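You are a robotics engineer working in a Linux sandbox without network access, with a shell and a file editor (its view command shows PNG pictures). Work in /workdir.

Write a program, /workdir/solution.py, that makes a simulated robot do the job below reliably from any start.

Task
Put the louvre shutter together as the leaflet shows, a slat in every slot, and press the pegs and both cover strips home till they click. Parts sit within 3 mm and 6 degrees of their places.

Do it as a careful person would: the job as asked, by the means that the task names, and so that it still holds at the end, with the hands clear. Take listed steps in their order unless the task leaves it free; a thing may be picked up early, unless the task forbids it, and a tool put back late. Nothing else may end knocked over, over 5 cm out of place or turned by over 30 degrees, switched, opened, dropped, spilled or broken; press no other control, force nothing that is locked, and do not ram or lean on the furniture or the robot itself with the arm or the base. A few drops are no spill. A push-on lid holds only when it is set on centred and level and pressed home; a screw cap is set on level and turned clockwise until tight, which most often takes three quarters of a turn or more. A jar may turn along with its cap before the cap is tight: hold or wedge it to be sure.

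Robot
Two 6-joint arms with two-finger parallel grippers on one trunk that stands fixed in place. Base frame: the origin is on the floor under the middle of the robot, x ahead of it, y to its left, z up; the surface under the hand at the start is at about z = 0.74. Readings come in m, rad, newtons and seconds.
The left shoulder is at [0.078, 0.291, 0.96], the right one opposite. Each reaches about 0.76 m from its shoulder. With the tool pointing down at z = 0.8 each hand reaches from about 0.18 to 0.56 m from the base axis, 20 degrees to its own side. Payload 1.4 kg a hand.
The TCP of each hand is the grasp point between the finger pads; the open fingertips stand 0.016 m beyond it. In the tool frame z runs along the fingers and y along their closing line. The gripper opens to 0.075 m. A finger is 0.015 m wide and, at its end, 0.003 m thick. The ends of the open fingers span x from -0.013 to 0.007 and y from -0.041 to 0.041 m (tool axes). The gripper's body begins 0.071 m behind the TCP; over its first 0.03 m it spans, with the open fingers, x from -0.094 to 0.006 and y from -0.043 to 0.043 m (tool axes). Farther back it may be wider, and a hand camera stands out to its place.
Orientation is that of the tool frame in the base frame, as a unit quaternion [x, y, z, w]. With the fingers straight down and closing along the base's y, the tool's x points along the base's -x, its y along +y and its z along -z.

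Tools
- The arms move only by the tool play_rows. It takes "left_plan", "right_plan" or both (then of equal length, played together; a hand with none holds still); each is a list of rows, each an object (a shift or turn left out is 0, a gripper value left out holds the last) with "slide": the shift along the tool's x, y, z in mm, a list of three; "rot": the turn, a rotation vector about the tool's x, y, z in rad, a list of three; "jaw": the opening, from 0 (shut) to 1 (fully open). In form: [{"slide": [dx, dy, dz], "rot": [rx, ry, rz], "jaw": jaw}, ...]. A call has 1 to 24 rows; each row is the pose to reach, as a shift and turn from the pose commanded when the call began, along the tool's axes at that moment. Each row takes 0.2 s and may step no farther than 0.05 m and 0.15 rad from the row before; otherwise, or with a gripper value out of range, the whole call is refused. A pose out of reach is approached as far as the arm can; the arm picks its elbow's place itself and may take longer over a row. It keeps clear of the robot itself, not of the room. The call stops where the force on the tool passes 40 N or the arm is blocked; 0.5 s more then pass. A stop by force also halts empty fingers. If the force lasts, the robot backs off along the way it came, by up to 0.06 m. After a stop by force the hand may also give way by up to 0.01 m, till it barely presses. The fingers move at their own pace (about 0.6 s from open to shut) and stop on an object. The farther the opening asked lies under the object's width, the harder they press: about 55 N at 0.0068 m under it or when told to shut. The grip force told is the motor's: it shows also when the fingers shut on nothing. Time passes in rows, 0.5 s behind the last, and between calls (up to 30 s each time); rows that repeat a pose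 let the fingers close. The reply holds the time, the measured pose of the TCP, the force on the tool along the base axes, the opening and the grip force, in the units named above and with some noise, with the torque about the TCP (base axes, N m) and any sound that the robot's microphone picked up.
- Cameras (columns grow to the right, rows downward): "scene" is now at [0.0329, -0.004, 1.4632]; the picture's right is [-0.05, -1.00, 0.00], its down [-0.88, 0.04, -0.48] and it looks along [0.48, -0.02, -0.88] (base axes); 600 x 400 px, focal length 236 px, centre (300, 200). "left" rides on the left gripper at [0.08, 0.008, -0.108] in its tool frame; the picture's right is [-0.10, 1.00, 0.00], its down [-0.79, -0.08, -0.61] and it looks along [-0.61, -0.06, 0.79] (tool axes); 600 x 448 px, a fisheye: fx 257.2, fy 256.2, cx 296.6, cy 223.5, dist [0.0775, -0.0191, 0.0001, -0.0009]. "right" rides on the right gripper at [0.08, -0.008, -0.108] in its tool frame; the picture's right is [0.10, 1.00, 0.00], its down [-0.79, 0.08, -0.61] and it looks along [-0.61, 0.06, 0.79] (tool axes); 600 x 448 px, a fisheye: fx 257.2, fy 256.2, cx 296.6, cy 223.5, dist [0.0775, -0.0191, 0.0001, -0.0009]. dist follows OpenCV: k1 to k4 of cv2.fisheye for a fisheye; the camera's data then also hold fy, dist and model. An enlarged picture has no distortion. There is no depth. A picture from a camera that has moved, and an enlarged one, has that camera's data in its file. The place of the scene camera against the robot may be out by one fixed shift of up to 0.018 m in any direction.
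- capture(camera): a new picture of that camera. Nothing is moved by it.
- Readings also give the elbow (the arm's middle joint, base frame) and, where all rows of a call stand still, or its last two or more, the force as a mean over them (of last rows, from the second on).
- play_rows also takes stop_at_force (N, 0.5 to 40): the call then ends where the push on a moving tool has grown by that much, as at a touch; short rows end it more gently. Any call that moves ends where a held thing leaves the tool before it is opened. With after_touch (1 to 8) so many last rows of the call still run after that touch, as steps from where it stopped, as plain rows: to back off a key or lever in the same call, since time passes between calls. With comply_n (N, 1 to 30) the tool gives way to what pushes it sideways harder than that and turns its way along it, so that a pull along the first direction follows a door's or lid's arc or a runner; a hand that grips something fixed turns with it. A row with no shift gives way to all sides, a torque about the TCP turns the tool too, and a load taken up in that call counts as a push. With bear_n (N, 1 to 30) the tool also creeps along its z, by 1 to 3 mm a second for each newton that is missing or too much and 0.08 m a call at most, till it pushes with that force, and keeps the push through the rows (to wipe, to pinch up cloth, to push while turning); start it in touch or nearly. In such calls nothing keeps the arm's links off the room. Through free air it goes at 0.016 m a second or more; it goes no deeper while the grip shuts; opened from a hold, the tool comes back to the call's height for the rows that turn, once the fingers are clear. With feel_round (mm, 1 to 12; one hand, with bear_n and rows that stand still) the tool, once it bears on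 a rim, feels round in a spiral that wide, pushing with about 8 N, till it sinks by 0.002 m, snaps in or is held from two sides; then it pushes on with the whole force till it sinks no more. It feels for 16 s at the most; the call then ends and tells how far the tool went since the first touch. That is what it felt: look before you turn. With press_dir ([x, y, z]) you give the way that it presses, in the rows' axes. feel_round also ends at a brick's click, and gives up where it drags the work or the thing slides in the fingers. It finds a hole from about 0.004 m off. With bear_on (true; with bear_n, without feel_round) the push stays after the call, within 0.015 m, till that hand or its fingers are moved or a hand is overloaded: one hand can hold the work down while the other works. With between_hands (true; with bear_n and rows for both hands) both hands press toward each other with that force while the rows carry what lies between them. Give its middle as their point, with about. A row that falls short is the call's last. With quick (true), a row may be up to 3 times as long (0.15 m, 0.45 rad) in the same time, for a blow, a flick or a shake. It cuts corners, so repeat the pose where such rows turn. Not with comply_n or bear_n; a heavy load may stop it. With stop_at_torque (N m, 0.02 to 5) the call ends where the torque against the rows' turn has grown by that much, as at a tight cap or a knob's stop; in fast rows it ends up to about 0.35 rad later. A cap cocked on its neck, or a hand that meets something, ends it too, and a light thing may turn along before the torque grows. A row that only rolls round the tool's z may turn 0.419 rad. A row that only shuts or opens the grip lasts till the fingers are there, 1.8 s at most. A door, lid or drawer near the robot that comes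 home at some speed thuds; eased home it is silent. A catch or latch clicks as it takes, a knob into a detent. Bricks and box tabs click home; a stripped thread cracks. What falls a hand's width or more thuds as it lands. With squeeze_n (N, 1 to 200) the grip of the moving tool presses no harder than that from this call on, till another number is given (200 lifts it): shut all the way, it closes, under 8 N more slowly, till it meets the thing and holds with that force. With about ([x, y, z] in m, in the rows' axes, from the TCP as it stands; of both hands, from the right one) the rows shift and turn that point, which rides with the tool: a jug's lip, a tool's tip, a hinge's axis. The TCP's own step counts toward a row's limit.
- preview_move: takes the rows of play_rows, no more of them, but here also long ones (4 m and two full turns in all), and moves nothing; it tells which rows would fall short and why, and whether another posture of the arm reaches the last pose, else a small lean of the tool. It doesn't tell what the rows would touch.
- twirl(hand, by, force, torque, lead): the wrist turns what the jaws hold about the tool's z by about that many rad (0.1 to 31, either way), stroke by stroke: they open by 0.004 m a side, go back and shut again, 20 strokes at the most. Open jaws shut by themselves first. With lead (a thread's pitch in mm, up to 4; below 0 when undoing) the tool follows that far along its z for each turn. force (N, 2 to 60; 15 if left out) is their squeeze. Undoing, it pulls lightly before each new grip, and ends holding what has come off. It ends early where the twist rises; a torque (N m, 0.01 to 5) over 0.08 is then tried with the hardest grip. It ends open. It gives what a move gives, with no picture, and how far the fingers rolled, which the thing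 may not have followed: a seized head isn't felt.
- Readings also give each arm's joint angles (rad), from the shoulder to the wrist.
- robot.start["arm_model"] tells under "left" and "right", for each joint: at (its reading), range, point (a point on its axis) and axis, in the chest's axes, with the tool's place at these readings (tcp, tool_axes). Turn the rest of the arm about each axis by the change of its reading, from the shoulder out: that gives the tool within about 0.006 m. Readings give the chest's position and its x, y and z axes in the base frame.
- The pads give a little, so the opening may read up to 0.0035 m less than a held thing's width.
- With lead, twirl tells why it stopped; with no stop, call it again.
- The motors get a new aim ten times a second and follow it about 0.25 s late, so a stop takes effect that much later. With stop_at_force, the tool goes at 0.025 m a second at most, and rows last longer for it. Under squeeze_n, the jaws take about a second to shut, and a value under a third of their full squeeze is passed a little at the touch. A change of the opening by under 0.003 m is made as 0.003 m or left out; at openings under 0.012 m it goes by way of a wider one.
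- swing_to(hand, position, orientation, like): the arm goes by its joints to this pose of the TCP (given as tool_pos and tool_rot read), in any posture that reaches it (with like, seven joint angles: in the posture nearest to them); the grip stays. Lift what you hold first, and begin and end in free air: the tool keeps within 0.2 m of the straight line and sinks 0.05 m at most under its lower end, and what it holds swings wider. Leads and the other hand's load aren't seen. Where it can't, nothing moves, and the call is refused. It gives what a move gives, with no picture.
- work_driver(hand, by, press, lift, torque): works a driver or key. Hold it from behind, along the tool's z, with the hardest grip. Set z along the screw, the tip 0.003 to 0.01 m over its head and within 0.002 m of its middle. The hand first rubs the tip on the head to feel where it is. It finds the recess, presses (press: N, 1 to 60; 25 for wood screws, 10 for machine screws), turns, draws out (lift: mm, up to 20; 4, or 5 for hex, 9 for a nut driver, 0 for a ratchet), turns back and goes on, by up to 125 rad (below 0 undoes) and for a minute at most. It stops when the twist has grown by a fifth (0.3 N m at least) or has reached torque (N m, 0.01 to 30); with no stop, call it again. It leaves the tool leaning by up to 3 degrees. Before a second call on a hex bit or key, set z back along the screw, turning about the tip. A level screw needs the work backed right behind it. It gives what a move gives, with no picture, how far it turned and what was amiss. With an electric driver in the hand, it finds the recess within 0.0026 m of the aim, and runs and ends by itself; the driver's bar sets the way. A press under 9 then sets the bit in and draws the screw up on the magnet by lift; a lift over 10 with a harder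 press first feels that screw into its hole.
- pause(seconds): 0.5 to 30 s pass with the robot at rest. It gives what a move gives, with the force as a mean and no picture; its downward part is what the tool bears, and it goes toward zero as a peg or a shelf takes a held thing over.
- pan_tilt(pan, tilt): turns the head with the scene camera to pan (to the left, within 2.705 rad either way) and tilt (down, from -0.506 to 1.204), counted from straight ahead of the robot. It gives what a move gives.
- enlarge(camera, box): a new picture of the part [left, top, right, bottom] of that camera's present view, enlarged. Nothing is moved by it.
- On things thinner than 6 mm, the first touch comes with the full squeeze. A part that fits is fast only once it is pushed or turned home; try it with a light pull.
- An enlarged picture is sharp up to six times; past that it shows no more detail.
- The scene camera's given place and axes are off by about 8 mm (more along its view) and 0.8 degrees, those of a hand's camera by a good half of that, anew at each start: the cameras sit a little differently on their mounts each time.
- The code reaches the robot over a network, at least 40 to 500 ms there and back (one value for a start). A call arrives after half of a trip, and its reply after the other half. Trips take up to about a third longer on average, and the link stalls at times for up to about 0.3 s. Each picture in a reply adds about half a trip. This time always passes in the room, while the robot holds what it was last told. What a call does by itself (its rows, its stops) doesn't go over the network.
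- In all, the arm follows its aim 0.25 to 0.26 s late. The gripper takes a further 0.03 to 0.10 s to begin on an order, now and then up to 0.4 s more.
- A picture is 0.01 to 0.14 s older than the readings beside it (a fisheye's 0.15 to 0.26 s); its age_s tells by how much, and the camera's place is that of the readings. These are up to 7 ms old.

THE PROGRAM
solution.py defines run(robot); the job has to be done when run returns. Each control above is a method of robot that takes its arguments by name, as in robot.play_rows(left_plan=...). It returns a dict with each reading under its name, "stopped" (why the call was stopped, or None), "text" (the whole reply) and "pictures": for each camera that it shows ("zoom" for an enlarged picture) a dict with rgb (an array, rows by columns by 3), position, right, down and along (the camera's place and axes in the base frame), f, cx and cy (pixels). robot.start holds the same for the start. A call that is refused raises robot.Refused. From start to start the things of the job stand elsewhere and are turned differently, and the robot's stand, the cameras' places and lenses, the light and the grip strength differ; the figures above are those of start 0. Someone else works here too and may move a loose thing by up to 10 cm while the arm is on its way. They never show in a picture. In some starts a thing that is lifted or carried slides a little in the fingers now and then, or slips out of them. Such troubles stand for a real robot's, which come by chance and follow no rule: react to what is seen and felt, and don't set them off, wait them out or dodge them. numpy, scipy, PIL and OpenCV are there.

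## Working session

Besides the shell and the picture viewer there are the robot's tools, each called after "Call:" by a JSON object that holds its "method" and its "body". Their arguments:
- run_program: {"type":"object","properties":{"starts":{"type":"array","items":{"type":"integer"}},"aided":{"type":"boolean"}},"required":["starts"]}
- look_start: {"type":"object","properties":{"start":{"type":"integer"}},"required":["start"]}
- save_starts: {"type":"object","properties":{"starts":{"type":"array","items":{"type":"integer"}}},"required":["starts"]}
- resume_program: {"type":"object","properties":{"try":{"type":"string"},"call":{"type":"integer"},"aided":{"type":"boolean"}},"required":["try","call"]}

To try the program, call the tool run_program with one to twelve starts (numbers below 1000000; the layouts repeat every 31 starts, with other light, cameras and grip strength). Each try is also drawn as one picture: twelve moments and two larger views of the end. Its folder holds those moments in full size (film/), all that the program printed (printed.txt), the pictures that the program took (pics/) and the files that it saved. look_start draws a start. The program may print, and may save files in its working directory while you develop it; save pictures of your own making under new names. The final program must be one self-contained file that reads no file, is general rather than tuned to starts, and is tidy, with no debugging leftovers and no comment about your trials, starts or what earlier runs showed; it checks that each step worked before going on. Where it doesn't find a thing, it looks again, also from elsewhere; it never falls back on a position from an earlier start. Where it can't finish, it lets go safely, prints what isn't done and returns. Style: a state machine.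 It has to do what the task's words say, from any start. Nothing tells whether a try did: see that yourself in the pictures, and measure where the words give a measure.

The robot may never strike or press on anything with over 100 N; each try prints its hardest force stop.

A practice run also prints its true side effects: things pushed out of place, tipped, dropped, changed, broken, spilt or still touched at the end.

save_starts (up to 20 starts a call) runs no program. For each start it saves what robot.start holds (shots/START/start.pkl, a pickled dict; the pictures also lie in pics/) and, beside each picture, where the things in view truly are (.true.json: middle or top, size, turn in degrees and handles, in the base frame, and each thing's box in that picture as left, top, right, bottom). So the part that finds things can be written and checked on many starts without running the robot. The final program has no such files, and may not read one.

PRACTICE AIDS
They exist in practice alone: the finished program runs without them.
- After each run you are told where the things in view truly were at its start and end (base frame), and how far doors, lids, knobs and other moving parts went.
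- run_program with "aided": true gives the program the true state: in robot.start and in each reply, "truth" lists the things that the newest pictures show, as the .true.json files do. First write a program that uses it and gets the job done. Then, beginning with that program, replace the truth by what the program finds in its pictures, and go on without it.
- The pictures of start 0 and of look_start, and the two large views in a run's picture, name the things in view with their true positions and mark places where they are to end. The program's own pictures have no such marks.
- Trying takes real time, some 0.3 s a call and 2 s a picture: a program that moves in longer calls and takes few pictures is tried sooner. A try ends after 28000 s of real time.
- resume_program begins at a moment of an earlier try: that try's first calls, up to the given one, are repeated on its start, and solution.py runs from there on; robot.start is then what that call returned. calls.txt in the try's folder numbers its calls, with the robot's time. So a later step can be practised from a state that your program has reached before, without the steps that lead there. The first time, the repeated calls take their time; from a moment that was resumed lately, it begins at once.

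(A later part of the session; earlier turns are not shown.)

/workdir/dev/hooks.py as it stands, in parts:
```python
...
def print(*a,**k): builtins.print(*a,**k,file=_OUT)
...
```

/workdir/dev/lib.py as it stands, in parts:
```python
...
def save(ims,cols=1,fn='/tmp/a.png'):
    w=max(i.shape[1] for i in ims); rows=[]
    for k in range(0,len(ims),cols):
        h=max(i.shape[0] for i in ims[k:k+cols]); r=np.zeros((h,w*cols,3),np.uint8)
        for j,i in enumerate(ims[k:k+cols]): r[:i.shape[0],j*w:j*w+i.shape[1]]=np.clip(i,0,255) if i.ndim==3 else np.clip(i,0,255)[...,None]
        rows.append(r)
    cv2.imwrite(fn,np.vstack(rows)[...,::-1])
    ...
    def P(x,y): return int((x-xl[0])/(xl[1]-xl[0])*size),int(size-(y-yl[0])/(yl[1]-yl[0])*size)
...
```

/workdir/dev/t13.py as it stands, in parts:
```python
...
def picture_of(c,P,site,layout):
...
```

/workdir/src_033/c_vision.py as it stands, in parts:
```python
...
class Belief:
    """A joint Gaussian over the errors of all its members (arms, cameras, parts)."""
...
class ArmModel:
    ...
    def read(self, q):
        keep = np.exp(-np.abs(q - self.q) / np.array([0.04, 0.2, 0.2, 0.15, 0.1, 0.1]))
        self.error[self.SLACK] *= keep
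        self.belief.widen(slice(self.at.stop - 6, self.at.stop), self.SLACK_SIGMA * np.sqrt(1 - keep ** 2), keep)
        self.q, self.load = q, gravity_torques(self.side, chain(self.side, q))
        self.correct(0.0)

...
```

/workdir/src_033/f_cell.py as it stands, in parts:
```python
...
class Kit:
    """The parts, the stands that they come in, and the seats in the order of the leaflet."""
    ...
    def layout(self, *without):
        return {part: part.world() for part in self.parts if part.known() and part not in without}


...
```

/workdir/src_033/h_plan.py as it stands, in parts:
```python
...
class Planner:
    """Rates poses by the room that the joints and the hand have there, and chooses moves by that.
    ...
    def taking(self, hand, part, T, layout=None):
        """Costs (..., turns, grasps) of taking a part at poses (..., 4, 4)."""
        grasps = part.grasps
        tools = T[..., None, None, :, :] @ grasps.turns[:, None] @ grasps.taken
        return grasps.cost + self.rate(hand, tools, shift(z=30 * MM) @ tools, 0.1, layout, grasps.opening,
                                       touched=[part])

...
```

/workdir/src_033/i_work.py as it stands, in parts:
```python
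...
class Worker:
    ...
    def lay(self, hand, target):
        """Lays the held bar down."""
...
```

```bash
cd /workdir && cat dev/mock.py dev/t13.py; ls *.pkl dev/*.pkl /tmp/*.pkl 2>/dev/null; cat runs/033_start10/out.txt | grep -v " look" | cut -c1-160
```

```text
exec(open('/workdir/dev/lib.py').read())
VERB='-v' in sys.argv
def say(h,*tag):
    if VERB: print(NCALL[0],h.name[0],*tag)
def mm(v): return np.round(np.asarray(v)*1e3,1)
import builtins
def print(*a,**k):
    if VERB or not any(w in str(a) for w in ('look','site','seated','to go','calibrate')): builtins.print(*a,**k)
class Fake:
    class Refused(Exception): pass
    def __init__(s,c): s.c=c; s.T={h.name:forward(h.side,h.aim) for h in c.hands}; s.w={h.name:h.width for h in c.hands}; s.t=0; s.near=1
    def reply(s):
        r=dict(text='',stopped=None,time=s.t)
        for h in s.c.hands:
            q=inverse(h.side,s.T[h.name]); r[h.name+'_joint angles']=np.insert(q,2,0); r[h.name+'_tool_pos']=s.T[h.name][:3,3]; r[h.name+'_grip_width']=s.w[h.name]; r[h.name+'_force']=np.zeros(3)
        return r
    def play_rows(s,**a):
        NCALL[0]+=1
        for h in s.c.hands:
            rows=a.get(h.name+'_plan')
            if rows:
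                assert len(rows)<=24; o=s.T[h.name]; s.t+=.2*len(rows)+.8
                for r in rows:
                    T=o@from_twist(np.r_[np.array(r['slide'])*MM,r['rot']]); d=twist(s.T[h.name],T); assert norm(d[:3])<.05 and norm(d[3:])<.15,d
                    s.T[h.name]=T; q=inverse(h.side,T)
                    if leeway(q)<0: print('LIMIT',h.name,q)
                    if 'jaw' in r:
                        s.w[h.name]=r['jaw']*OPENING
                        if r['jaw']==0 and 'squeeze_n' in a: s.w[h.name]=2*J.move.part.shape.half[1]
        return s.reply()
    def pause(s,**a): return s.reply()
    def pan_tilt(s,**a): return s.reply()
Cell.hand_view=lambda s,h,p=None:None
Cell.see=lambda s,v,b,least=0:True
Hand.FRICTION=np.zeros(6)
Hand.FLEX=Hand.BACKLASH=np.zeros(6)
_drive=Hand.drive
def drive(s,goals,force=0*EZ,**how):
    give=s.give(force); give*=s.MOST_YIELD/max(np.abs(give).max(),s.MOST_YIELD); q=goals[-1]+give
    if leeway(q)<0: print('PUSH LIMIT',s.name,force.round(1),q)
    return _drive(s,goals,-s.weight()*EZ,**how)
Hand.drive=drive
for s in [int(a) for a in sys.argv[1:] if a.isdigit()]:
    c0=pickle.load(open(f'/tmp/surv{s}.pkl','rb')); st=pickle.load(open(f'/workdir/shots/{s}/start.pkl','rb'))
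    J=Job(types.SimpleNamespace(start=st)); c=J.cell
    for a,b in zip(J.kit.parts,c0.kit.parts): a.T,a.found=b.T,b.found
    for h in c.hands: h.aim=h.motors=h.rest.copy(); h.arm.read(h.rest.copy()); h.calibrated=True
    c.robot=Fake(c); J.planner=Planner(c,c0.bench); J.worker=Worker(c,J.planner); print('== start',s)
    state=J.prepare
    try:
        while state:
            state=state()
            if state==J.fetch: m=J.move; print(f'seat {J.kit.seats.index(J.seat)} t={c.robot.t:.0f} n={NCALL[0]}',m.hand.name,m.part.name,bool(m.seat),round(m.cost,1),'roll',m.roll,mm(m.held[:3,3]),'pitch',np.round(-m.held[0,2],2))
    except Setback as e: print('SETBACK',e)
exec(open('/workdir/dev/lib.py').read())
def picture_of(c,P,site,layout):
    im=np.zeros(GRID.shape[:2]+(3,),np.uint8); b=c.bench
    im[b.room>0]=(60,100,60); im[b.to_low==0]=(120,120,120); im[b.to_tall==0]=(200,60,60)
    for p,T in layout.items(): cv2.fillConvexPoly(im,outline(apply(T,block(p.shape.half))),(230,200,120) if p.grasps else (110,70,40))
    for p,T in layout.items():
        if p.grasps: cv2.fillConvexPoly(im,outline(apply(T,block(p.shape.half))),(230,200,120))
    if site is not None:
        for s in c.kit.frame_seats: cv2.polylines(im,[outline(apply(site@s.local,block(c.kit.suiting(s)[0].shape.half)))],True,(0,255,255) if s.depth else (255,0,255))
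    return np.ascontiguousarray(im.transpose(1,0,2)[::-1,::-1])[60:]
if __name__=='__main__':
  for s in map(int,sys.argv[1:]):
    c=pickle.load(open(f'/tmp/surv{s}.pkl','rb')); k=Kit(Belief()); [setattr(a,'grasps',b.grasps) for a,b in zip(c.kit.parts,k.parts)]; P=Planner(c,c.bench); t=time.time(); lay=c.kit.layout(); print('== start',s,'front %.3f left %.3f'%(c.bench.front,c.bench.left_edge))
    try: site=P.choose_site()
    except Exception as e: print('ERR',repr(e)); site=None
    cv2.imwrite(f'/tmp/site{s}.png',picture_of(c,P,site,lay)[...,::-1]); o=[]
    if site is not None:
        seats=list(c.kit.seats)
        for _ in range(30):
            m=P.next_move(lay,site,seats[0])
            if not m: o.append('FAIL:'+seats.pop(0).name)
            else:
                o.append(f"{m.hand.name[0].upper()}{m.part.name[:2]}{'' if m.seat else '*'}:{m.cost:.1f}"); lay[m.part]=m.target
                if m.seat: m.seat.part,m.part.seat=m.part,seats.pop(0)
            if not seats: break
    print(' '.join(o),f'{time.time()-t:.0f}s',flush=True)
/tmp/bl_029_start0.pkl
/tmp/bl_029_start3.pkl
/tmp/bl_029_start6.pkl
/tmp/bl_029_start7.pkl
/tmp/bl_029_start8.pkl
/tmp/bl_pairs.pkl
/tmp/cal0.pkl
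/tmp/fr_032_start1.pkl
/tmp/fr_032_start19.pkl
/tmp/fr_032_start2.pkl
/tmp/fr_032_start4.pkl
/tmp/fr_032_start5.pkl
/tmp/fr_032_start7.pkl
/tmp/surv0.pkl
/tmp/surv1.pkl
/tmp/surv10.pkl
/tmp/surv11.pkl
/tmp/surv12.pkl
/tmp/surv13.pkl
/tmp/surv14.pkl
/tmp/surv15.pkl
/tmp/surv16.pkl
/tmp/surv17.pkl
/tmp/surv18.pkl
/tmp/surv19.pkl
/tmp/surv2.pkl
/tmp/surv3.pkl
/tmp/surv4.pkl
/tmp/surv5.pkl
/tmp/surv6.pkl
/tmp/surv7.pkl
/tmp/surv8.pkl
/tmp/surv9.pkl
site [0.428 0.015] 90 0.024 11.9 63.5
site [ 0.503 -0.045] 130 0.022 13.3 70.6
site [ 0.488 -0.015] 120 0.016 13.6 69.8
site [0.458 0.   ] 100 0.01 14.2 73.4
site [ 0.503 -0.075] 140 0.014 14.5 218.4
13 calibrate stile:0.96/384/16.5 rail:0.92/254/0.8 stile:0.74/296/1.2 rail:0.22/37/0.1
17 calibrate stile:0.84/373/12.5 stile:0.80/317/11.6 rail:0.89/205/0.2 rail:0.80/187/0.7
=== 18 t=77.1 wall=177 seat 0 right rail False 3.9 roll 0.0 held [-20.   0.   8.] pitch -0.0
23 r at grasp [-2.5 -0.6 -1.2 -5.2 -7.4  2.8] F [-0.1 -1.2  0.2] w 47.9
29 r laid [ 0.2  1.2 -1.1 -6.5  3.8 -1.1] F [-2.  -0.6  5.4] w 35.3
=== 33 t=103.5 wall=217 seat 0 right stile True 2.2 roll 0.0 held [-60.   0.   8.] pitch -0.48
38 r at grasp [ 1.6 -2.6  1.5  2.8  6.6 -0.9] F [ 0.4  0.6 -0.7] w 48.2
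44 r laid [  1.    2.1  -1.5 -10.    3.7   7.9] F [-1.6 -2.   7.4] w 35.6
=== 48 t=128.3 wall=255 seat 1 left rail True 2.6 roll 0.0 held [-40.   0.   8.] pitch -0.48
54 l at grasp [ 1.2 -0.1 -1.   5.6  2.4 -1.8] F [-0.9  1.6  0.4] w 47.9
[57] STOP stopped in row 4 (left hand): the held thing left the tool; the commanded pose is now the measured one
Setback: the left hand was stopped on its way
DROP rail [ 364.2 -226.2  868.6]
a pose is out of reach
=== 63 t=154.8 wall=293 seat 1 left rail True 2.2 roll 0.0 held [-40.   0.   8.] pitch -0.48
68 l at grasp [-0.2 -0.3 -1.4  6.7 -0.9  1.8] F [-2.3  3.6  0.5] w 47.9
brace 1.0 [-25.2   4.5  32. ]
78 r braced [-0.6 -0.1 -3.7  0.1 -0.  -0.3] F [-0.9 -1.9 23.7] w 0.0
82 l ready [-0.9  1.5 -0.9 -0.7 -0.  -1.3] F [ 0.9 -1.  -1. ] w 35.3
85 l ready [-1.4  0.1  0.1 -1.1 -0.  -2. ] F [ 1.  -1.1 -0.9] w 35.3
86 l slide 0.6 1 19.9 [ -0.7   0.6  -1.1  -0.  -10.3   0. ] F [ 1.2 -0.6 -0.6] w 35.3
87 l slide 0.8 1 17.1 [-0.5  0.1 -0.5  0.   0.   0. ] F [2.1 0.4 0.4] w 35.3
90 l slide 0.6 1 1.9 [-0.2  0.5 -0.3 -2.1  0.   0.3] F [ 2.3 -0.6  0.5] w 35.3
91 l slide 0.6 1 0.4 [-0.2 -0.  -0.3 -0.  -2.7  0. ] F [2.  0.8 0.9] w 35.3
94 l square -0.2 1.1 F [ 0.2 -0.3  2.1] w 35.3
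   seated rail 0.0 [-0.1 -0.2 -0.5  2.2  3.1 -3.2]
Setback: no hand can bring a rail to its place
Setback: no hand can bring a rail to its place
=== 111 t=230.2 wall=456 seat 2 right rail True 4.6 roll 0.38 held [-40.    0.   15.2] pitch -0.48
117 r at grasp [  4.4 -15.2  11.2  45.3  -2.2 -21.1] F [ 3.8  2.1 -1.2] w 55.4
Setback: the rail is not between the fingers
Setback: no hand can bring a rail to its place
Setback: no hand can bring a rail to its place
Setback: no hand can bring a rail to its place
Setback: no hand can bring a rail to its place
END [1, 1, 0, 0, 0, 0, 0, 0, 0, 0, 0, 0, 0, 0, 0, 0, 0, 0, 0]
wall calls/pics [243. 145.] cpu 108
```

```bash
cd /workdir && cat > dev/t30.py <<'E'
exec(open('/workdir/dev/t13.py').read().split("if __name__")[0])
ims=[]
for s in range(20):
    c=pickle.load(open(f'/tmp/surv{s}.pkl','rb')); k=Kit(Belief()); [setattr(a,'grasps',b.grasps) for a,b in zip(c.kit.parts,k.parts)]; P=Planner(c,c.bench); lay=c.kit.layout(); K=c.kit
    def roll(p):
        o=[]
        for h in c.hands:
            t=P.taking(h,p,lay[p]).min(0); f=np.isfinite(t)
            o.append(np.abs(p.grasps.roll[f]).min() if f.any() else 9)
        return min(o)
    sl=sorted(K.slats,key=lambda p:lay[p][0,3])
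    print(s,'front %.3f'%c.bench.front,'slats x %.3f..%.3f y %.2f..%.2f'%(lay[sl[0]][0,3],lay[sl[-1]][0,3],lay[sl[0]][1,3],lay[sl[-1]][1,3]),'rolls',[float(roll(p)) for p in sl],'bars',[float(roll(p)) for p in K.bars],'pegs',[float(roll(p)) for p in K.pegs],'strips',[float(roll(p)) for p in K.strips])
    ims.append(cv2.resize(picture_of(c,P,None,lay),None,fx=.5,fy=.5,interpolation=cv2.INTER_AREA)); cv2.putText(ims[-1],str(s),(5,15),0,.5,(255,255,255))
save(ims,4)
E
python3 dev/t30.py
```

```text
0 front 0.174 slats x 0.264..0.526 y 0.24..0.22 rolls [0.0, 0.0, 0.0, 0.0, 0.0, 0.0, 0.0, 0.0, 0.0] bars [0.0, 0.0, 0.0, 0.0] pegs [0.0, 0.0, 0.0, 0.0] strips [0.0, 0.0]
1 front 0.264 slats x 0.312..0.575 y 0.22..0.20 rolls [0.0, 0.0, 0.0, 0.0, 0.0, 0.0, 0.0, 0.0, 0.0] bars [0.38, 0.0, 0.0, 0.0] pegs [0.0, 0.0, 0.0, 0.0] strips [0.0, 0.0]
2 front 0.222 slats x 0.344..0.608 y 0.24..0.24 rolls [0.0, 0.0, 0.0, 0.0, 0.0, 0.0, 0.0, 0.0, 0.1] bars [0.0, 0.0, 0.0, 0.0] pegs [0.0, 0.0, 0.0, 0.0] strips [0.0, 0.0]
3 front 0.250 slats x 0.359..0.623 y 0.28..0.28 rolls [0.0, 0.0, 0.0, 0.0, 0.0, 0.0, 0.0, 0.0, 0.2] bars [0.0, 0.0, 0.0, 0.2] pegs [0.0, 0.0, 0.0, 0.0] strips [0.0, 0.0]
4 front 0.298 slats x 0.352..0.616 y 0.24..0.23 rolls [0.0, 0.0, 0.0, 0.0, 0.0, 0.0, 0.0, 0.0, 0.1] bars [0.0, 0.0, 0.0, 0.0] pegs [0.0, 0.0, 0.0, 0.0] strips [0.0, 0.0]
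5 front 0.306 slats x 0.367..0.629 y 0.23..0.27 rolls [0.0, 0.0, 0.0, 0.0, 0.0, 0.0, 0.0, 0.0, 0.2] bars [0.0, 0.0, 0.0, 0.0] pegs [0.0, 0.0, 0.0, 0.0] strips [0.0, 0.0]
6 front 0.182 slats x 0.253..0.517 y 0.19..0.20 rolls [0.0, 0.0, 0.0, 0.0, 0.0, 0.0, 0.0, 0.0, 0.0] bars [0.0, 0.0, 0.0, 0.0] pegs [0.0, 0.0, 0.0, 0.0] strips [0.0, 0.0]
7 front 0.272 slats x 0.341..0.604 y 0.16..0.18 rolls [0.0, 0.0, 0.0, 0.0, 0.0, 0.0, 0.0, 0.0, 0.1] bars [0.0, 0.0, 0.0, 0.2] pegs [0.0, 0.0, 0.0, 0.0] strips [0.0, 0.0]
8 front 0.226 slats x 0.309..0.573 y 0.21..0.22 rolls [0.0, 0.0, 0.0, 0.0, 0.0, 0.0, 0.0, 0.0, 0.0] bars [0.0, 0.0, 0.0, 0.0] pegs [0.0, 0.0, 0.0, 0.0] strips [0.0, 0.0]
9 front 0.320 slats x 0.389..0.652 y 0.22..0.24 rolls [0.0, 0.0, 0.0, 0.0, 0.0, 0.0, 0.0, 0.1, 0.3] bars [0.2, 0.0, 0.0, 0.0] pegs [0.0, 0.0, 0.0, 0.0] strips [0.0, 0.0]
10 front 0.310 slats x 0.432..0.696 y 0.27..0.26 rolls [0.0, 0.0, 0.0, 0.0, 0.0, 0.1, 0.2, 0.3, 0.5] bars [0.0, 0.0, 0.0, 0.38] pegs [0.0, 0.0, 0.0, 0.0] strips [0.0, 0.0]
11 front 0.272 slats x 0.348..0.611 y 0.18..0.21 rolls [0.0, 0.0, 0.0, 0.0, 0.0, 0.0, 0.0, 0.0, 0.1] bars [0.0, 0.0, 0.0, 0.0] pegs [0.0, 0.0, 0.0, 0.0] strips [0.0, 0.0]
12 front 0.330 slats x 0.372..0.636 y 0.21..0.23 rolls [0.0, 0.0, 0.0, 0.0, 0.0, 0.0, 0.0, 0.1, 0.2] bars [9.0, 0.0, 0.0, 0.0] pegs [0.0, 0.0, 0.0, 0.0] strips [0.0, 0.0]
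13 front 0.284 slats x 0.400..0.663 y 0.17..0.14 rolls [0.0, 0.0, 0.0, 0.0, 0.0, 0.0, 0.2, 0.3, 0.4] bars [0.0, 0.0, 0.38, 0.0] pegs [0.0, 0.0, 0.0, 0.0] strips [0.0, 0.0]
14 front 0.302 slats x 0.370..0.634 y 0.18..0.17 rolls [0.0, 0.0, 0.0, 0.0, 0.0, 0.0, 0.0, 0.1, 0.3] bars [0.2, 0.0, 0.0, 0.0] pegs [0.0, 0.0, 0.0, 0.0] strips [0.0, 0.0]
15 front 0.330 slats x 0.442..0.704 y 0.18..0.22 rolls [0.0, 0.0, 0.0, 0.0, 0.0, 0.0, 0.2, 0.3, 0.5] bars [0.38, 0.0, 0.0, 0.0] pegs [0.0, 0.0, 0.0, 0.0] strips [0.0, 0.0]
16 front 0.320 slats x 0.412..0.675 y 0.15..0.14 rolls [0.0, 0.0, 0.0, 0.0, 0.0, 0.0, 0.1, 0.3, 0.4] bars [0.38, 0.0, 0.0, 0.0] pegs [0.0, 0.0, 0.0, 0.0] strips [0.0, 0.0]Traceback (most recent call last):
  File "/workdir/dev/t30.py", line 12, in <module>
    print(s,'front %.3f'%c.bench.front,'slats x %.3f..%.3f y %.2f..%.2f'%(lay[sl[0]][0,3],lay[sl[-1]][0,3],lay[sl[0]][1,3],lay[sl[-1]][1,3]),'rolls',[float(roll(p)) for p in sl],'bars',[float(roll(p)) for p in K.bars],'pegs',[float(roll(p)) for p in K.pegs],'strips',[float(roll(p)) for p in K.strips])
                                                                                                                                                                                                ~~~~^^^
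  File "/workdir/dev/t30.py", line 8, in roll
    t=P.taking(h,p,lay[p]).min(0); f=np.isfinite(t)
                   ~~~^^^
KeyError: <__main__.Part object at 0x7f9d5d2851d0>
```

```bash
cd /workdir; ls; wc -l src/*.py dev/hooks.py; cat mk.sh; cat src/a_geom.py src/b_parts.py
```

```text
__pycache__
dev
lay.py
mk.sh
mont.py
pics
runs
shots
solution.py
src
src_033
src_ctx8
start0
   173 src/a_geom.py
   242 src/b_parts.py
   300 src/c_vision.py
    96 src/d_search.py
   167 src/e_hand.py
   195 src/f_cell.py
   138 src/g_survey.py
   286 src/h_plan.py
   384 src/i_work.py
   116 src/j_job.py
    70 dev/hooks.py
  2167 total
#!/bin/bash
# ./mk.sh            -> final;  ./mk.sh 'CFG' [scripts] -> dev
cd /workdir
if [ -z "$1" ]; then cat src/*.py | grep -v '#dbg$' > solution.py
else echo "RESUME=None; UNTIL=99; SKIP=2; BUDGET=9999; $1" > /tmp/cfg.py; shift; cat src/*.py /tmp/cfg.py dev/hooks.py "$@" > solution.py; fi
python3 -m py_compile solution.py && python3 -m pyflakes solution.py 2>/dev/null | head
"""Puts the louvre shutter together: frame, pegs, slats and cover strips.

One Gaussian belief holds the errors of both arms and all cameras and the poses of all parts.
Edge fits of the parts' models to pictures keep it up to date, and a state machine (Job) works
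through the leaflet's steps, looking before and after each of them.
"""
import collections
import itertools
import re

import cv2
import numpy as np
from scipy.spatial import ConvexHull
from scipy.spatial.transform import Rotation

MM = 0.001
TABLE = 0.74
EX, EY, EZ = np.eye(3)


class Setback(Exception):
    """A step did not go as planned; the state machine looks again and starts it anew."""


# ---------------------------------------------------------------- poses

def rot(vector):
    return cv2.Rodrigues(np.asarray(vector, float))[0]


def rotvec(T):
    return cv2.Rodrigues(np.ascontiguousarray(T[:3, :3]))[0].ravel()


def pose(R, p=(0, 0, 0)):
    T = np.eye(4)
    T[:3, :3], T[:3, 3] = R, p
    return T


def shift(x=0.0, y=0.0, z=0.0):
    return pose(np.eye(3), (x, y, z))


def turn(x=0.0, y=0.0, z=0.0):
    return pose(rot((x, y, z)))


def flat(x, y, z, yaw):
    return pose(rot((0, 0, yaw)), (x, y, z))


def yaw_of(T):
    return np.arctan2(T[1, 0] - T[0, 1], T[0, 0] + T[1, 1])


def inv(T):
    return pose(T[:3, :3].T, -T[:3, :3].T @ T[:3, 3])


def apply(T, points):
    return np.asarray(points, float) @ T[:3, :3].T + T[:3, 3]


def from_twist(d):
    return pose(rot(d[3:]), d[:3])


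def twist(A, B):
    """The shift and turn from pose A to pose B, in A's axes."""
    D = inv(A) @ B
    return np.r_[D[:3, 3], rotvec(D)]


def between(A, B, share):
    return A @ from_twist(share * twist(A, B))


def adjoint(T):
    R, p = T[:3, :3], T[:3, 3]
    A = np.zeros((6, 6))
    A[:3, :3] = A[3:, 3:] = R
    A[:3, 3:] = np.array([[0, -p[2], p[1]], [p[2], 0, -p[0]], [-p[1], p[0], 0]]) @ R
    return A


def norm(v):
    return np.linalg.norm(v, axis=-1)


def unit(v):
    return v / (norm(v)[..., None] + 1e-12)


def wrap(angle):
    return (angle + np.pi) % (2 * np.pi) - np.pi


# ---------------------------------------------------------------- arm kinematics

SIDE = {'left': 1, 'right': -1}
DOWN = pose(np.diag([-1.0, 1.0, -1.0]))
JOINT_MIN = np.array([-2.583, -1.536, 0.035, -1.536, 0.035, -2.059])
JOINT_MAX = np.array([3.019, 2.059, 3.054, 1.536, 3.107, 2.059])
STIFFNESS = np.array([80.0, 80.0, 80.0, 10.0, 10.0, 10.0])
UPPER_ARM, FOREARM, FOREARM_BEND = 0.264, np.hypot(0.245, 0.06), np.arctan2(0.06, 0.245)
WRIST, TOOL_LENGTH, TOOL_OFFSET = 0.074, 0.1663, 0.044
LINK_MASSES = ((1, 1.4, (0, 0, 0.13)), (2, 1.0, (0.12, 0, 0.05)), (3, 0.45, (0, 0, -0.04)),
               (4, 0.4, (0, 0, -0.01)), (6, 0.7, (-0.04, 0, -0.1)))


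def arm_base(side):
    return np.array([0.06, 0.3 * side, 0.96])


def chain(side, q):
    """The poses of the six links and of the tool."""
    steps = (pose(rot((0, 0, -side * q[0])), arm_base(side)),
             pose(rot((0, q[1], 0)), (0.02, 0, 0)),
             pose(rot((0, q[2] - np.pi / 2, 0)), (0, 0, UPPER_ARM)),
             pose(rot((0, q[3] - np.pi / 2, 0)), (0.245, 0, 0.06)),
             pose(rot((side * (q[4] - np.pi / 2), 0, 0)), (0, 0, -WRIST)),
             turn(z=side * q[5]),
             shift(-TOOL_OFFSET, 0, -TOOL_LENGTH) @ DOWN)
    return list(itertools.accumulate(steps, np.matmul))


def forward(side, q):
    return chain(side, q)[-1]


def joint_twists(side, links, point=(0, 0, 0)):
    """6 x 6: the speed of `point` and the turn of the tool for each joint."""
    local = (-side * EZ, EY, EY, EY, side * EX, side * EZ)
    axes = np.array([T[:3, :3] @ a for T, a in zip(links, local)])
    arms = np.asarray(point) - np.array([T[:3, 3] for T in links[:6]])
    return np.c_[np.cross(axes, arms), axes].T


def gravity_torques(side, links):
    torques = np.zeros(6)
    for link, mass, centre in LINK_MASSES:
        lift = joint_twists(side, links, apply(links[link], centre))[2]
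        torques[:link + 1] -= 9.81 * mass * lift[:link + 1]
    return torques


def inverse(side, T):
    """Joint angles for tool poses (..., 4, 4); NaN where the arm is too short."""
    x, z = T[..., :3, 0], T[..., :3, 2]
    w = T[..., :3, 3] - TOOL_OFFSET * x - TOOL_LENGTH * z - arm_base(side)
    azimuth = np.arctan2(w[..., 1], w[..., 0])
    c, s = np.cos(azimuth), np.sin(azimuth)
    roll = np.arcsin(np.clip(c * z[..., 1] - s * z[..., 0], -1, 1))
    pitch = np.arctan2(-(c * z[..., 0] + s * z[..., 1]), -z[..., 2])
    r = np.hypot(w[..., 0], w[..., 1]) - 0.02 + WRIST * np.sin(pitch)
    h = w[..., 2] + WRIST * np.cos(pitch)
    cosine = (r * r + h * h - UPPER_ARM ** 2 - FOREARM ** 2) / (2 * UPPER_ARM * FOREARM)
    bend = np.arccos(np.where(np.abs(cosine) <= 1, cosine, np.nan))
    q1 = np.arctan2(r, h) - np.arctan2(FOREARM * np.sin(bend), UPPER_ARM + FOREARM * np.cos(bend))
    q2 = bend + FOREARM_BEND
    out, across = -(c * x[..., 0] + s * x[..., 1]), s * x[..., 0] - c * x[..., 1]
    ahead = np.cos(pitch) * out + np.sin(pitch) * x[..., 2]
    up = np.sin(pitch) * out - np.cos(pitch) * x[..., 2]
    spin = np.arctan2(np.cos(roll) * across + np.sin(roll) * up, ahead)
    return np.stack([-side * azimuth, q1, q2, pitch + np.pi - q1 - q2,
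                     np.pi / 2 + side * roll, side * spin], -1)


def leeway(q):
    """How far joint angles are from their limits and from a stretched elbow; below 0 if out of reach."""
    room = np.minimum(q - JOINT_MIN, JOINT_MAX - q).min(-1)
    return np.nan_to_num(np.minimum(room, (q[..., 2] - FOREARM_BEND) / 3), nan=-1.0)


# ---------------------------------------------------------------- models of the parts

SLOT_X = -87.57 * MM + 25 * MM * np.arange(9)
SLOT_SLANT = np.radians(40)
RAIL_X, STILE_Y, PEG_Y, PIN_X, PIN_Y = 137 * MM, 78 * MM, 74 * MM, 85 * MM, 73 * MM
OPENING, FINGERTIP = 75 * MM, 16 * MM
LIGHT_ON_DARK, PALE_ON_DARK, DARK_ON_LIGHT = (1.0, -0.5, 0.0), (0.6, 0.1, 0.0), (0.0, -1.0, 0.0)


def corners(low, high):
    return np.array(list(itertools.product(*zip(low, high))), float)


def block(half, chamfer=0.0, centre=(0, 0, 0)):
    """The corners of a box, with all its edges chamfered."""
    half = np.asarray(half, float)
    sizes = [half - chamfer * (1 - axis) for axis in np.eye(3)] if chamfer else [half]
    return np.vstack([corners(-size, size) for size in sizes]) + centre


def rod(rings, centre=(0, 0, 0), sides=16):
    """The corners of an upright round rod, from (radius, height) pairs."""
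    angles = np.arange(sides) * 2 * np.pi / sides
    return np.array([(r * np.cos(a), r * np.sin(a), z) for r, z in rings for a in angles]) + centre


class Shape:
    """Convex pieces that hide things, and points on the edges that a camera sees.

    An edge point has a place, a tangent, a direction into its face, that face's normal and the
    normal of the face beyond the edge.
    """

    def __init__(self, half, colour=LIGHT_ON_DARK, step=3 * MM):
        self.half, self.colour, self.step = np.asarray(half, float), np.float32(colour), step
        self.pieces, self.vertices, self.edges = [], np.zeros((0, 3)), np.zeros((0, 5, 3))

    def rim(self):
        """Points round the middle of the shape's box."""
        along = np.linspace(-self.half[0], self.half[0], 2 + int(self.half[0] / (14 * MM)))
        return np.array([(x, y, 0) for x in along for y in (-self.half[1], self.half[1])])

    def hull(self):
        """Points along the long edges of the shape's box."""
        return np.vstack([self.rim() + side * self.half[2] * EZ for side in (-1, 1)])

    def add_edge(self, a, b, face, beyond):
        a, b = np.asarray(a, float), np.asarray(b, float)
        length, tangent = norm(b - a), unit(b - a)
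        inward = np.cross(face, tangent)
        inward *= -np.sign(inward @ beyond)
        count, margin = max(3, round(length / self.step)), min(MM, length / 8)
        places = margin + (np.arange(count) + 0.5) / count * (length - 2 * margin)
        rows = [(a + s * tangent, tangent, inward, face, beyond) for s in places]
        self.edges = np.concatenate([self.edges, rows])

    def add_piece(self, points, edges=True, shortest=2.5 * MM):
        hull = ConvexHull(points)
        self.pieces.append(np.unique(hull.equations.round(7) + 0.0, axis=0))
        self.vertices = np.vstack([self.vertices, points[hull.vertices]])
        for i, neighbours in enumerate(hull.neighbors if edges else ()):
            for k, j in enumerate(neighbours):
                a, b = points[np.delete(hull.simplices[i], k)]
                face, beyond = hull.equations[i, :3], hull.equations[j, :3]
                if face @ beyond < 0.999 and norm(b - a) > shortest:
                    self.add_edge(a, b, face, beyond)
        return self

    def add_hole(self, centre, radius):
        out = rod([(1, 0)], sides=12)
        rows = [(centre + radius * u, np.cross(EZ, u), u, EZ, -u) for u in out]
        self.edges = np.concatenate([self.edges, rows])

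    def drop_edges(self, unwanted):
        self.edges = self.edges[~unwanted(*(self.edges[:, 0].T / MM))]


def stile_shape(side):
    """The slots face -side along y and run down toward -x."""
    shape = Shape(np.array([155, 18, 16]) * MM)
    shape.add_piece(block(shape.half))
    shape.drop_edges(lambda x, y, z: (z > 15.9) & (y * side < -17.9)
                     & (np.abs(x[:, None] - SLOT_X / MM).min(1) < 5.4))
    top, mouth, back, width = 16 * MM, -18 * MM * side, -10 * MM * side, 4.4 * MM
    for x in SLOT_X:
        shape.add_edge((x - width, back, top), (x + width, back, top), EZ, -side * EY)
        for s in (-1, 1):
            shape.add_edge((x + s * width, mouth, top), (x + s * width, back, top), EZ, -s * EX)
    for s in (-1, 1):
        shape.add_hole((s * RAIL_X, (PEG_Y - STILE_Y) * side, top), 4.2 * MM)
        shape.add_hole((s * PIN_X, (PIN_Y - STILE_Y) * side, top), 3.25 * MM)
    return shape


def rail_shape():
    """Its length lies along x."""
    shape = Shape(np.array([86, 18, 16]) * MM)
    shape.add_piece(block(np.array([60, 18, 16]) * MM))
    for s in (-1, 1):
        tenon = np.vstack([block(np.array([12, 12, 5]) * MM, centre=(s * 72 * MM, 0, 0)),
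                           block(np.array([13, 10, 3]) * MM, centre=(s * 73 * MM, 0, 0))])
        shape.add_piece(tenon, shortest=4 * MM)
        shape.add_hole((s * PEG_Y, 0, 5 * MM), 4.3 * MM)
    shape.drop_edges(lambda x, y, z: (np.abs(np.abs(x) - 60) < 0.1) & (np.abs(y) < 12.1) & (np.abs(z) < 5.1))
    return shape


def slat_shape():
    """Its length lies along x and its thickness along y."""
    shape = Shape(np.array([67, 3, 16]) * MM, PALE_ON_DARK)
    return shape.add_piece(block(shape.half, 1.5 * MM))


def peg_shape():
    shape = Shape(np.array([4, 4, 20.5]) * MM, DARK_ON_LIGHT, 2 * MM)
    rings = np.array([(2.5, -20.5), (4, -16.5), (4, 20.5)]) * MM
    return shape.add_piece(rod(rings), shortest=MM)


def strip_shape():
    shape = Shape(np.array([117, 13, 5]) * MM, (1.0, -0.7, 0.0))
    return shape.add_piece(block(shape.half, 0.9 * MM))


def stand_shape(half, solid=False):
    shape = Shape(np.array(half) * MM, (1.0, -1.0, 0.0))
    return shape.add_piece(block(shape.half)) if solid else shape


FINGER_FRONT = 6 * MM
FINGER_LEVELS = np.array([(16, -4.9, 1.7), (12, -9.2, 2.4), (0, -19.4, 4.5), (-11.5, -26.4, 6.6),
                          (-20, -32, 9.9), (-40, -44, 18.5), (-66, -58, 24)]) * MM  # z, rear x, thickness


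def finger_shape(side):
    """Its pad lies in the plane y = 0 and faces -side; the other axes are the tool's."""
    shape = Shape(np.zeros(3))
    for levels in (FINGER_LEVELS[:4], FINGER_LEVELS[3:]):
        shape.add_piece(np.array([(x, side * y, z) for z, rear, thick in levels
                                  for x in (FINGER_FRONT, rear) for y in (0, thick)]), edges=False)
    return shape


def open_jaws_shape():
    """The outline of the fully open fingers, as their own camera sees it."""
    shape = Shape(np.zeros(3), DARK_ON_LIGHT, 0.7 * MM)
    for s in (-1, 1):
        pad = s * OPENING / 2
        outer = [(FINGER_FRONT, pad + s * thick, z) for z, _, thick in FINGER_LEVELS[:6]]
        rear = [(x, pad, z) for z, x, _ in FINGER_LEVELS[:5]]
        shape.add_edge((FINGER_FRONT, pad, FINGERTIP), rear[0], -s * EY, EZ)
        for line, face, beyond in ((outer, EX, s * EY), (rear, -s * EY, -EX)):
            for a, b in zip(line, line[1:]):
                shape.add_edge(a, b, face, beyond)
    return shape


def palm_shape():
    shape = Shape(np.zeros(3))
    shape.add_piece(corners((-0.094, -0.05, -0.11), (0.01, 0.05, -0.064)), edges=False)
    shape.add_piece(corners((0.0, -0.022, -0.14), (0.11, 0.022, -0.1)), edges=False)
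    return shape.add_piece(corners((-0.085, -0.04, -0.2), (0.0, 0.04, -0.11)), edges=False)


def link_shapes():
    """Rough boxes round the upper arm, the forearm and the wrist, by the number of their link."""
    boxes = {1: ((-0.04, -0.05, -0.04), (0.04, 0.05, 0.3)), 2: ((-0.04, -0.05, -0.04), (0.28, 0.05, 0.1)),
             3: ((-0.04, -0.05, -0.11), (0.08, 0.05, 0.04))}
    return {link: Shape(np.zeros(3)).add_piece(corners(*box), edges=False) for link, box in boxes.items()}


def hand_spheres():
    """Spheres round a hand, with a margin: centre, radius, and the side of the finger that carries it."""
    fingers = [(x, s * thick, z, 1.5 * MM, s) for z, rear, thick in FINGER_LEVELS[[0, 2, 4, 5]]
               for x in np.linspace(rear, FINGER_FRONT, 3) for s in (-1, 1)]
    palm = [(x, y, -0.088, 0.027, 0) for x in (-0.077, -0.011) for y in (-0.028, 0.028)]
    rest = [(0.085, 0, -0.118, 0.028, 0), (0.04, 0, -0.125, 0.02, 0),
            (-0.044, 0, -0.115, 0.05, 0), (-0.044, 0, -0.175, 0.055, 0)]
    return np.array(fingers + palm + rest)


def box_distance(points, T, half):
    d = np.abs((points - T[:3, 3]) @ T[:3, :3]) - half
    return norm(np.maximum(d, 0)) + np.minimum(d.max(-1), 0)


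# ---------------------------------------------------------------- ways to hold the parts

HALF_TURN = turn(z=np.pi)
SPHERES = hand_spheres()


class Grasps:
    """Tool poses on a part: as the fingers close (`taken`) and once the pads have squared it up (`held`).

    `turns` are the part's symmetries.
    """

    def __init__(self, shape, rows, turns):
        body = SPHERES[SPHERES[:, 4] == 0]
        rows = [row for row in rows
                if (box_distance(apply(row[0], body[:, :3]), np.eye(4), shape.half) > body[:, 3]).all()]
        self.taken, self.held, self.opening, self.roll, self.cost = map(np.array, zip(*rows))
        self.turns = np.array(turns)


def tip_grasp(x, z, pitch, roll=0.0):
    """The tool pose whose lowest fingertip corner lies at (x, z) on a part."""
    corner = 0.5 * MM + 3 * MM * np.clip(-2 * pitch, -1, 1)
    return (shift(x, 0, z + 4 * MM * abs(np.sin(pitch))) @ turn(x=roll) @ DOWN @ turn(y=pitch)
            @ shift(-corner, 0, -FINGERTIP))


def bar_grasps(shape, places, symmetric):
    rows = []
    for x, pitch, roll, flip in itertools.product(np.array(places) * MM, (0, -0.25, 0.25, -0.5, -0.7),
                                                  (0, -0.2, 0.2, -0.38, 0.38), (0,) if symmetric else (0, np.pi)):
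        lean = turn(z=flip) @ shift(z=(8 + 19 * abs(roll)) * MM) @ DOWN @ turn(y=pitch)
        rows.append((shift(x) @ turn(x=roll) @ lean, shift(x) @ lean, (48 + 20 * abs(roll)) * MM, roll,
                     70 * x * x + 1.5 * pitch * pitch + 4 * abs(roll)))
    return Grasps(shape, rows, [np.eye(4), HALF_TURN][:1 + symmetric])


def slat_grasps(shape):
    rows = [(tip_grasp(0, 5 * MM, pitch, roll), tip_grasp(0, 5 * MM, pitch), (20 + 10 * abs(roll)) * MM, roll,
             2 * abs(pitch) + 3 * abs(roll))
            for pitch in (0, -0.2, 0.2, -0.4) for roll in np.arange(-7, 8) / 10]
    return Grasps(shape, rows, [np.eye(4), HALF_TURN])


def peg_grasps(shape):
    tools = {pitch: tip_grasp(0, 12.5 * MM, pitch) for pitch in (0, -0.2, -0.35, -0.5, -0.62)}
    rows = [(T, T, 20 * MM, 0, 3 * pitch * pitch) for pitch, T in tools.items()]
    return Grasps(shape, rows, [turn(z=yaw) for yaw in np.arange(18) * np.pi / 9])


def strip_grasps(shape):
    rows = [(tip_grasp(x, -2.5 * MM, pitch),) * 2 + (38 * MM, 0, 15 * abs(x) + 2 * pitch * pitch)
            for x in np.array([0, -30, 30, -60, 60, -85, 85]) * MM for pitch in (0, -0.2, 0.2, -0.35, -0.5, -0.62)]
    return Grasps(shape, rows, [np.eye(4), HALF_TURN])
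```

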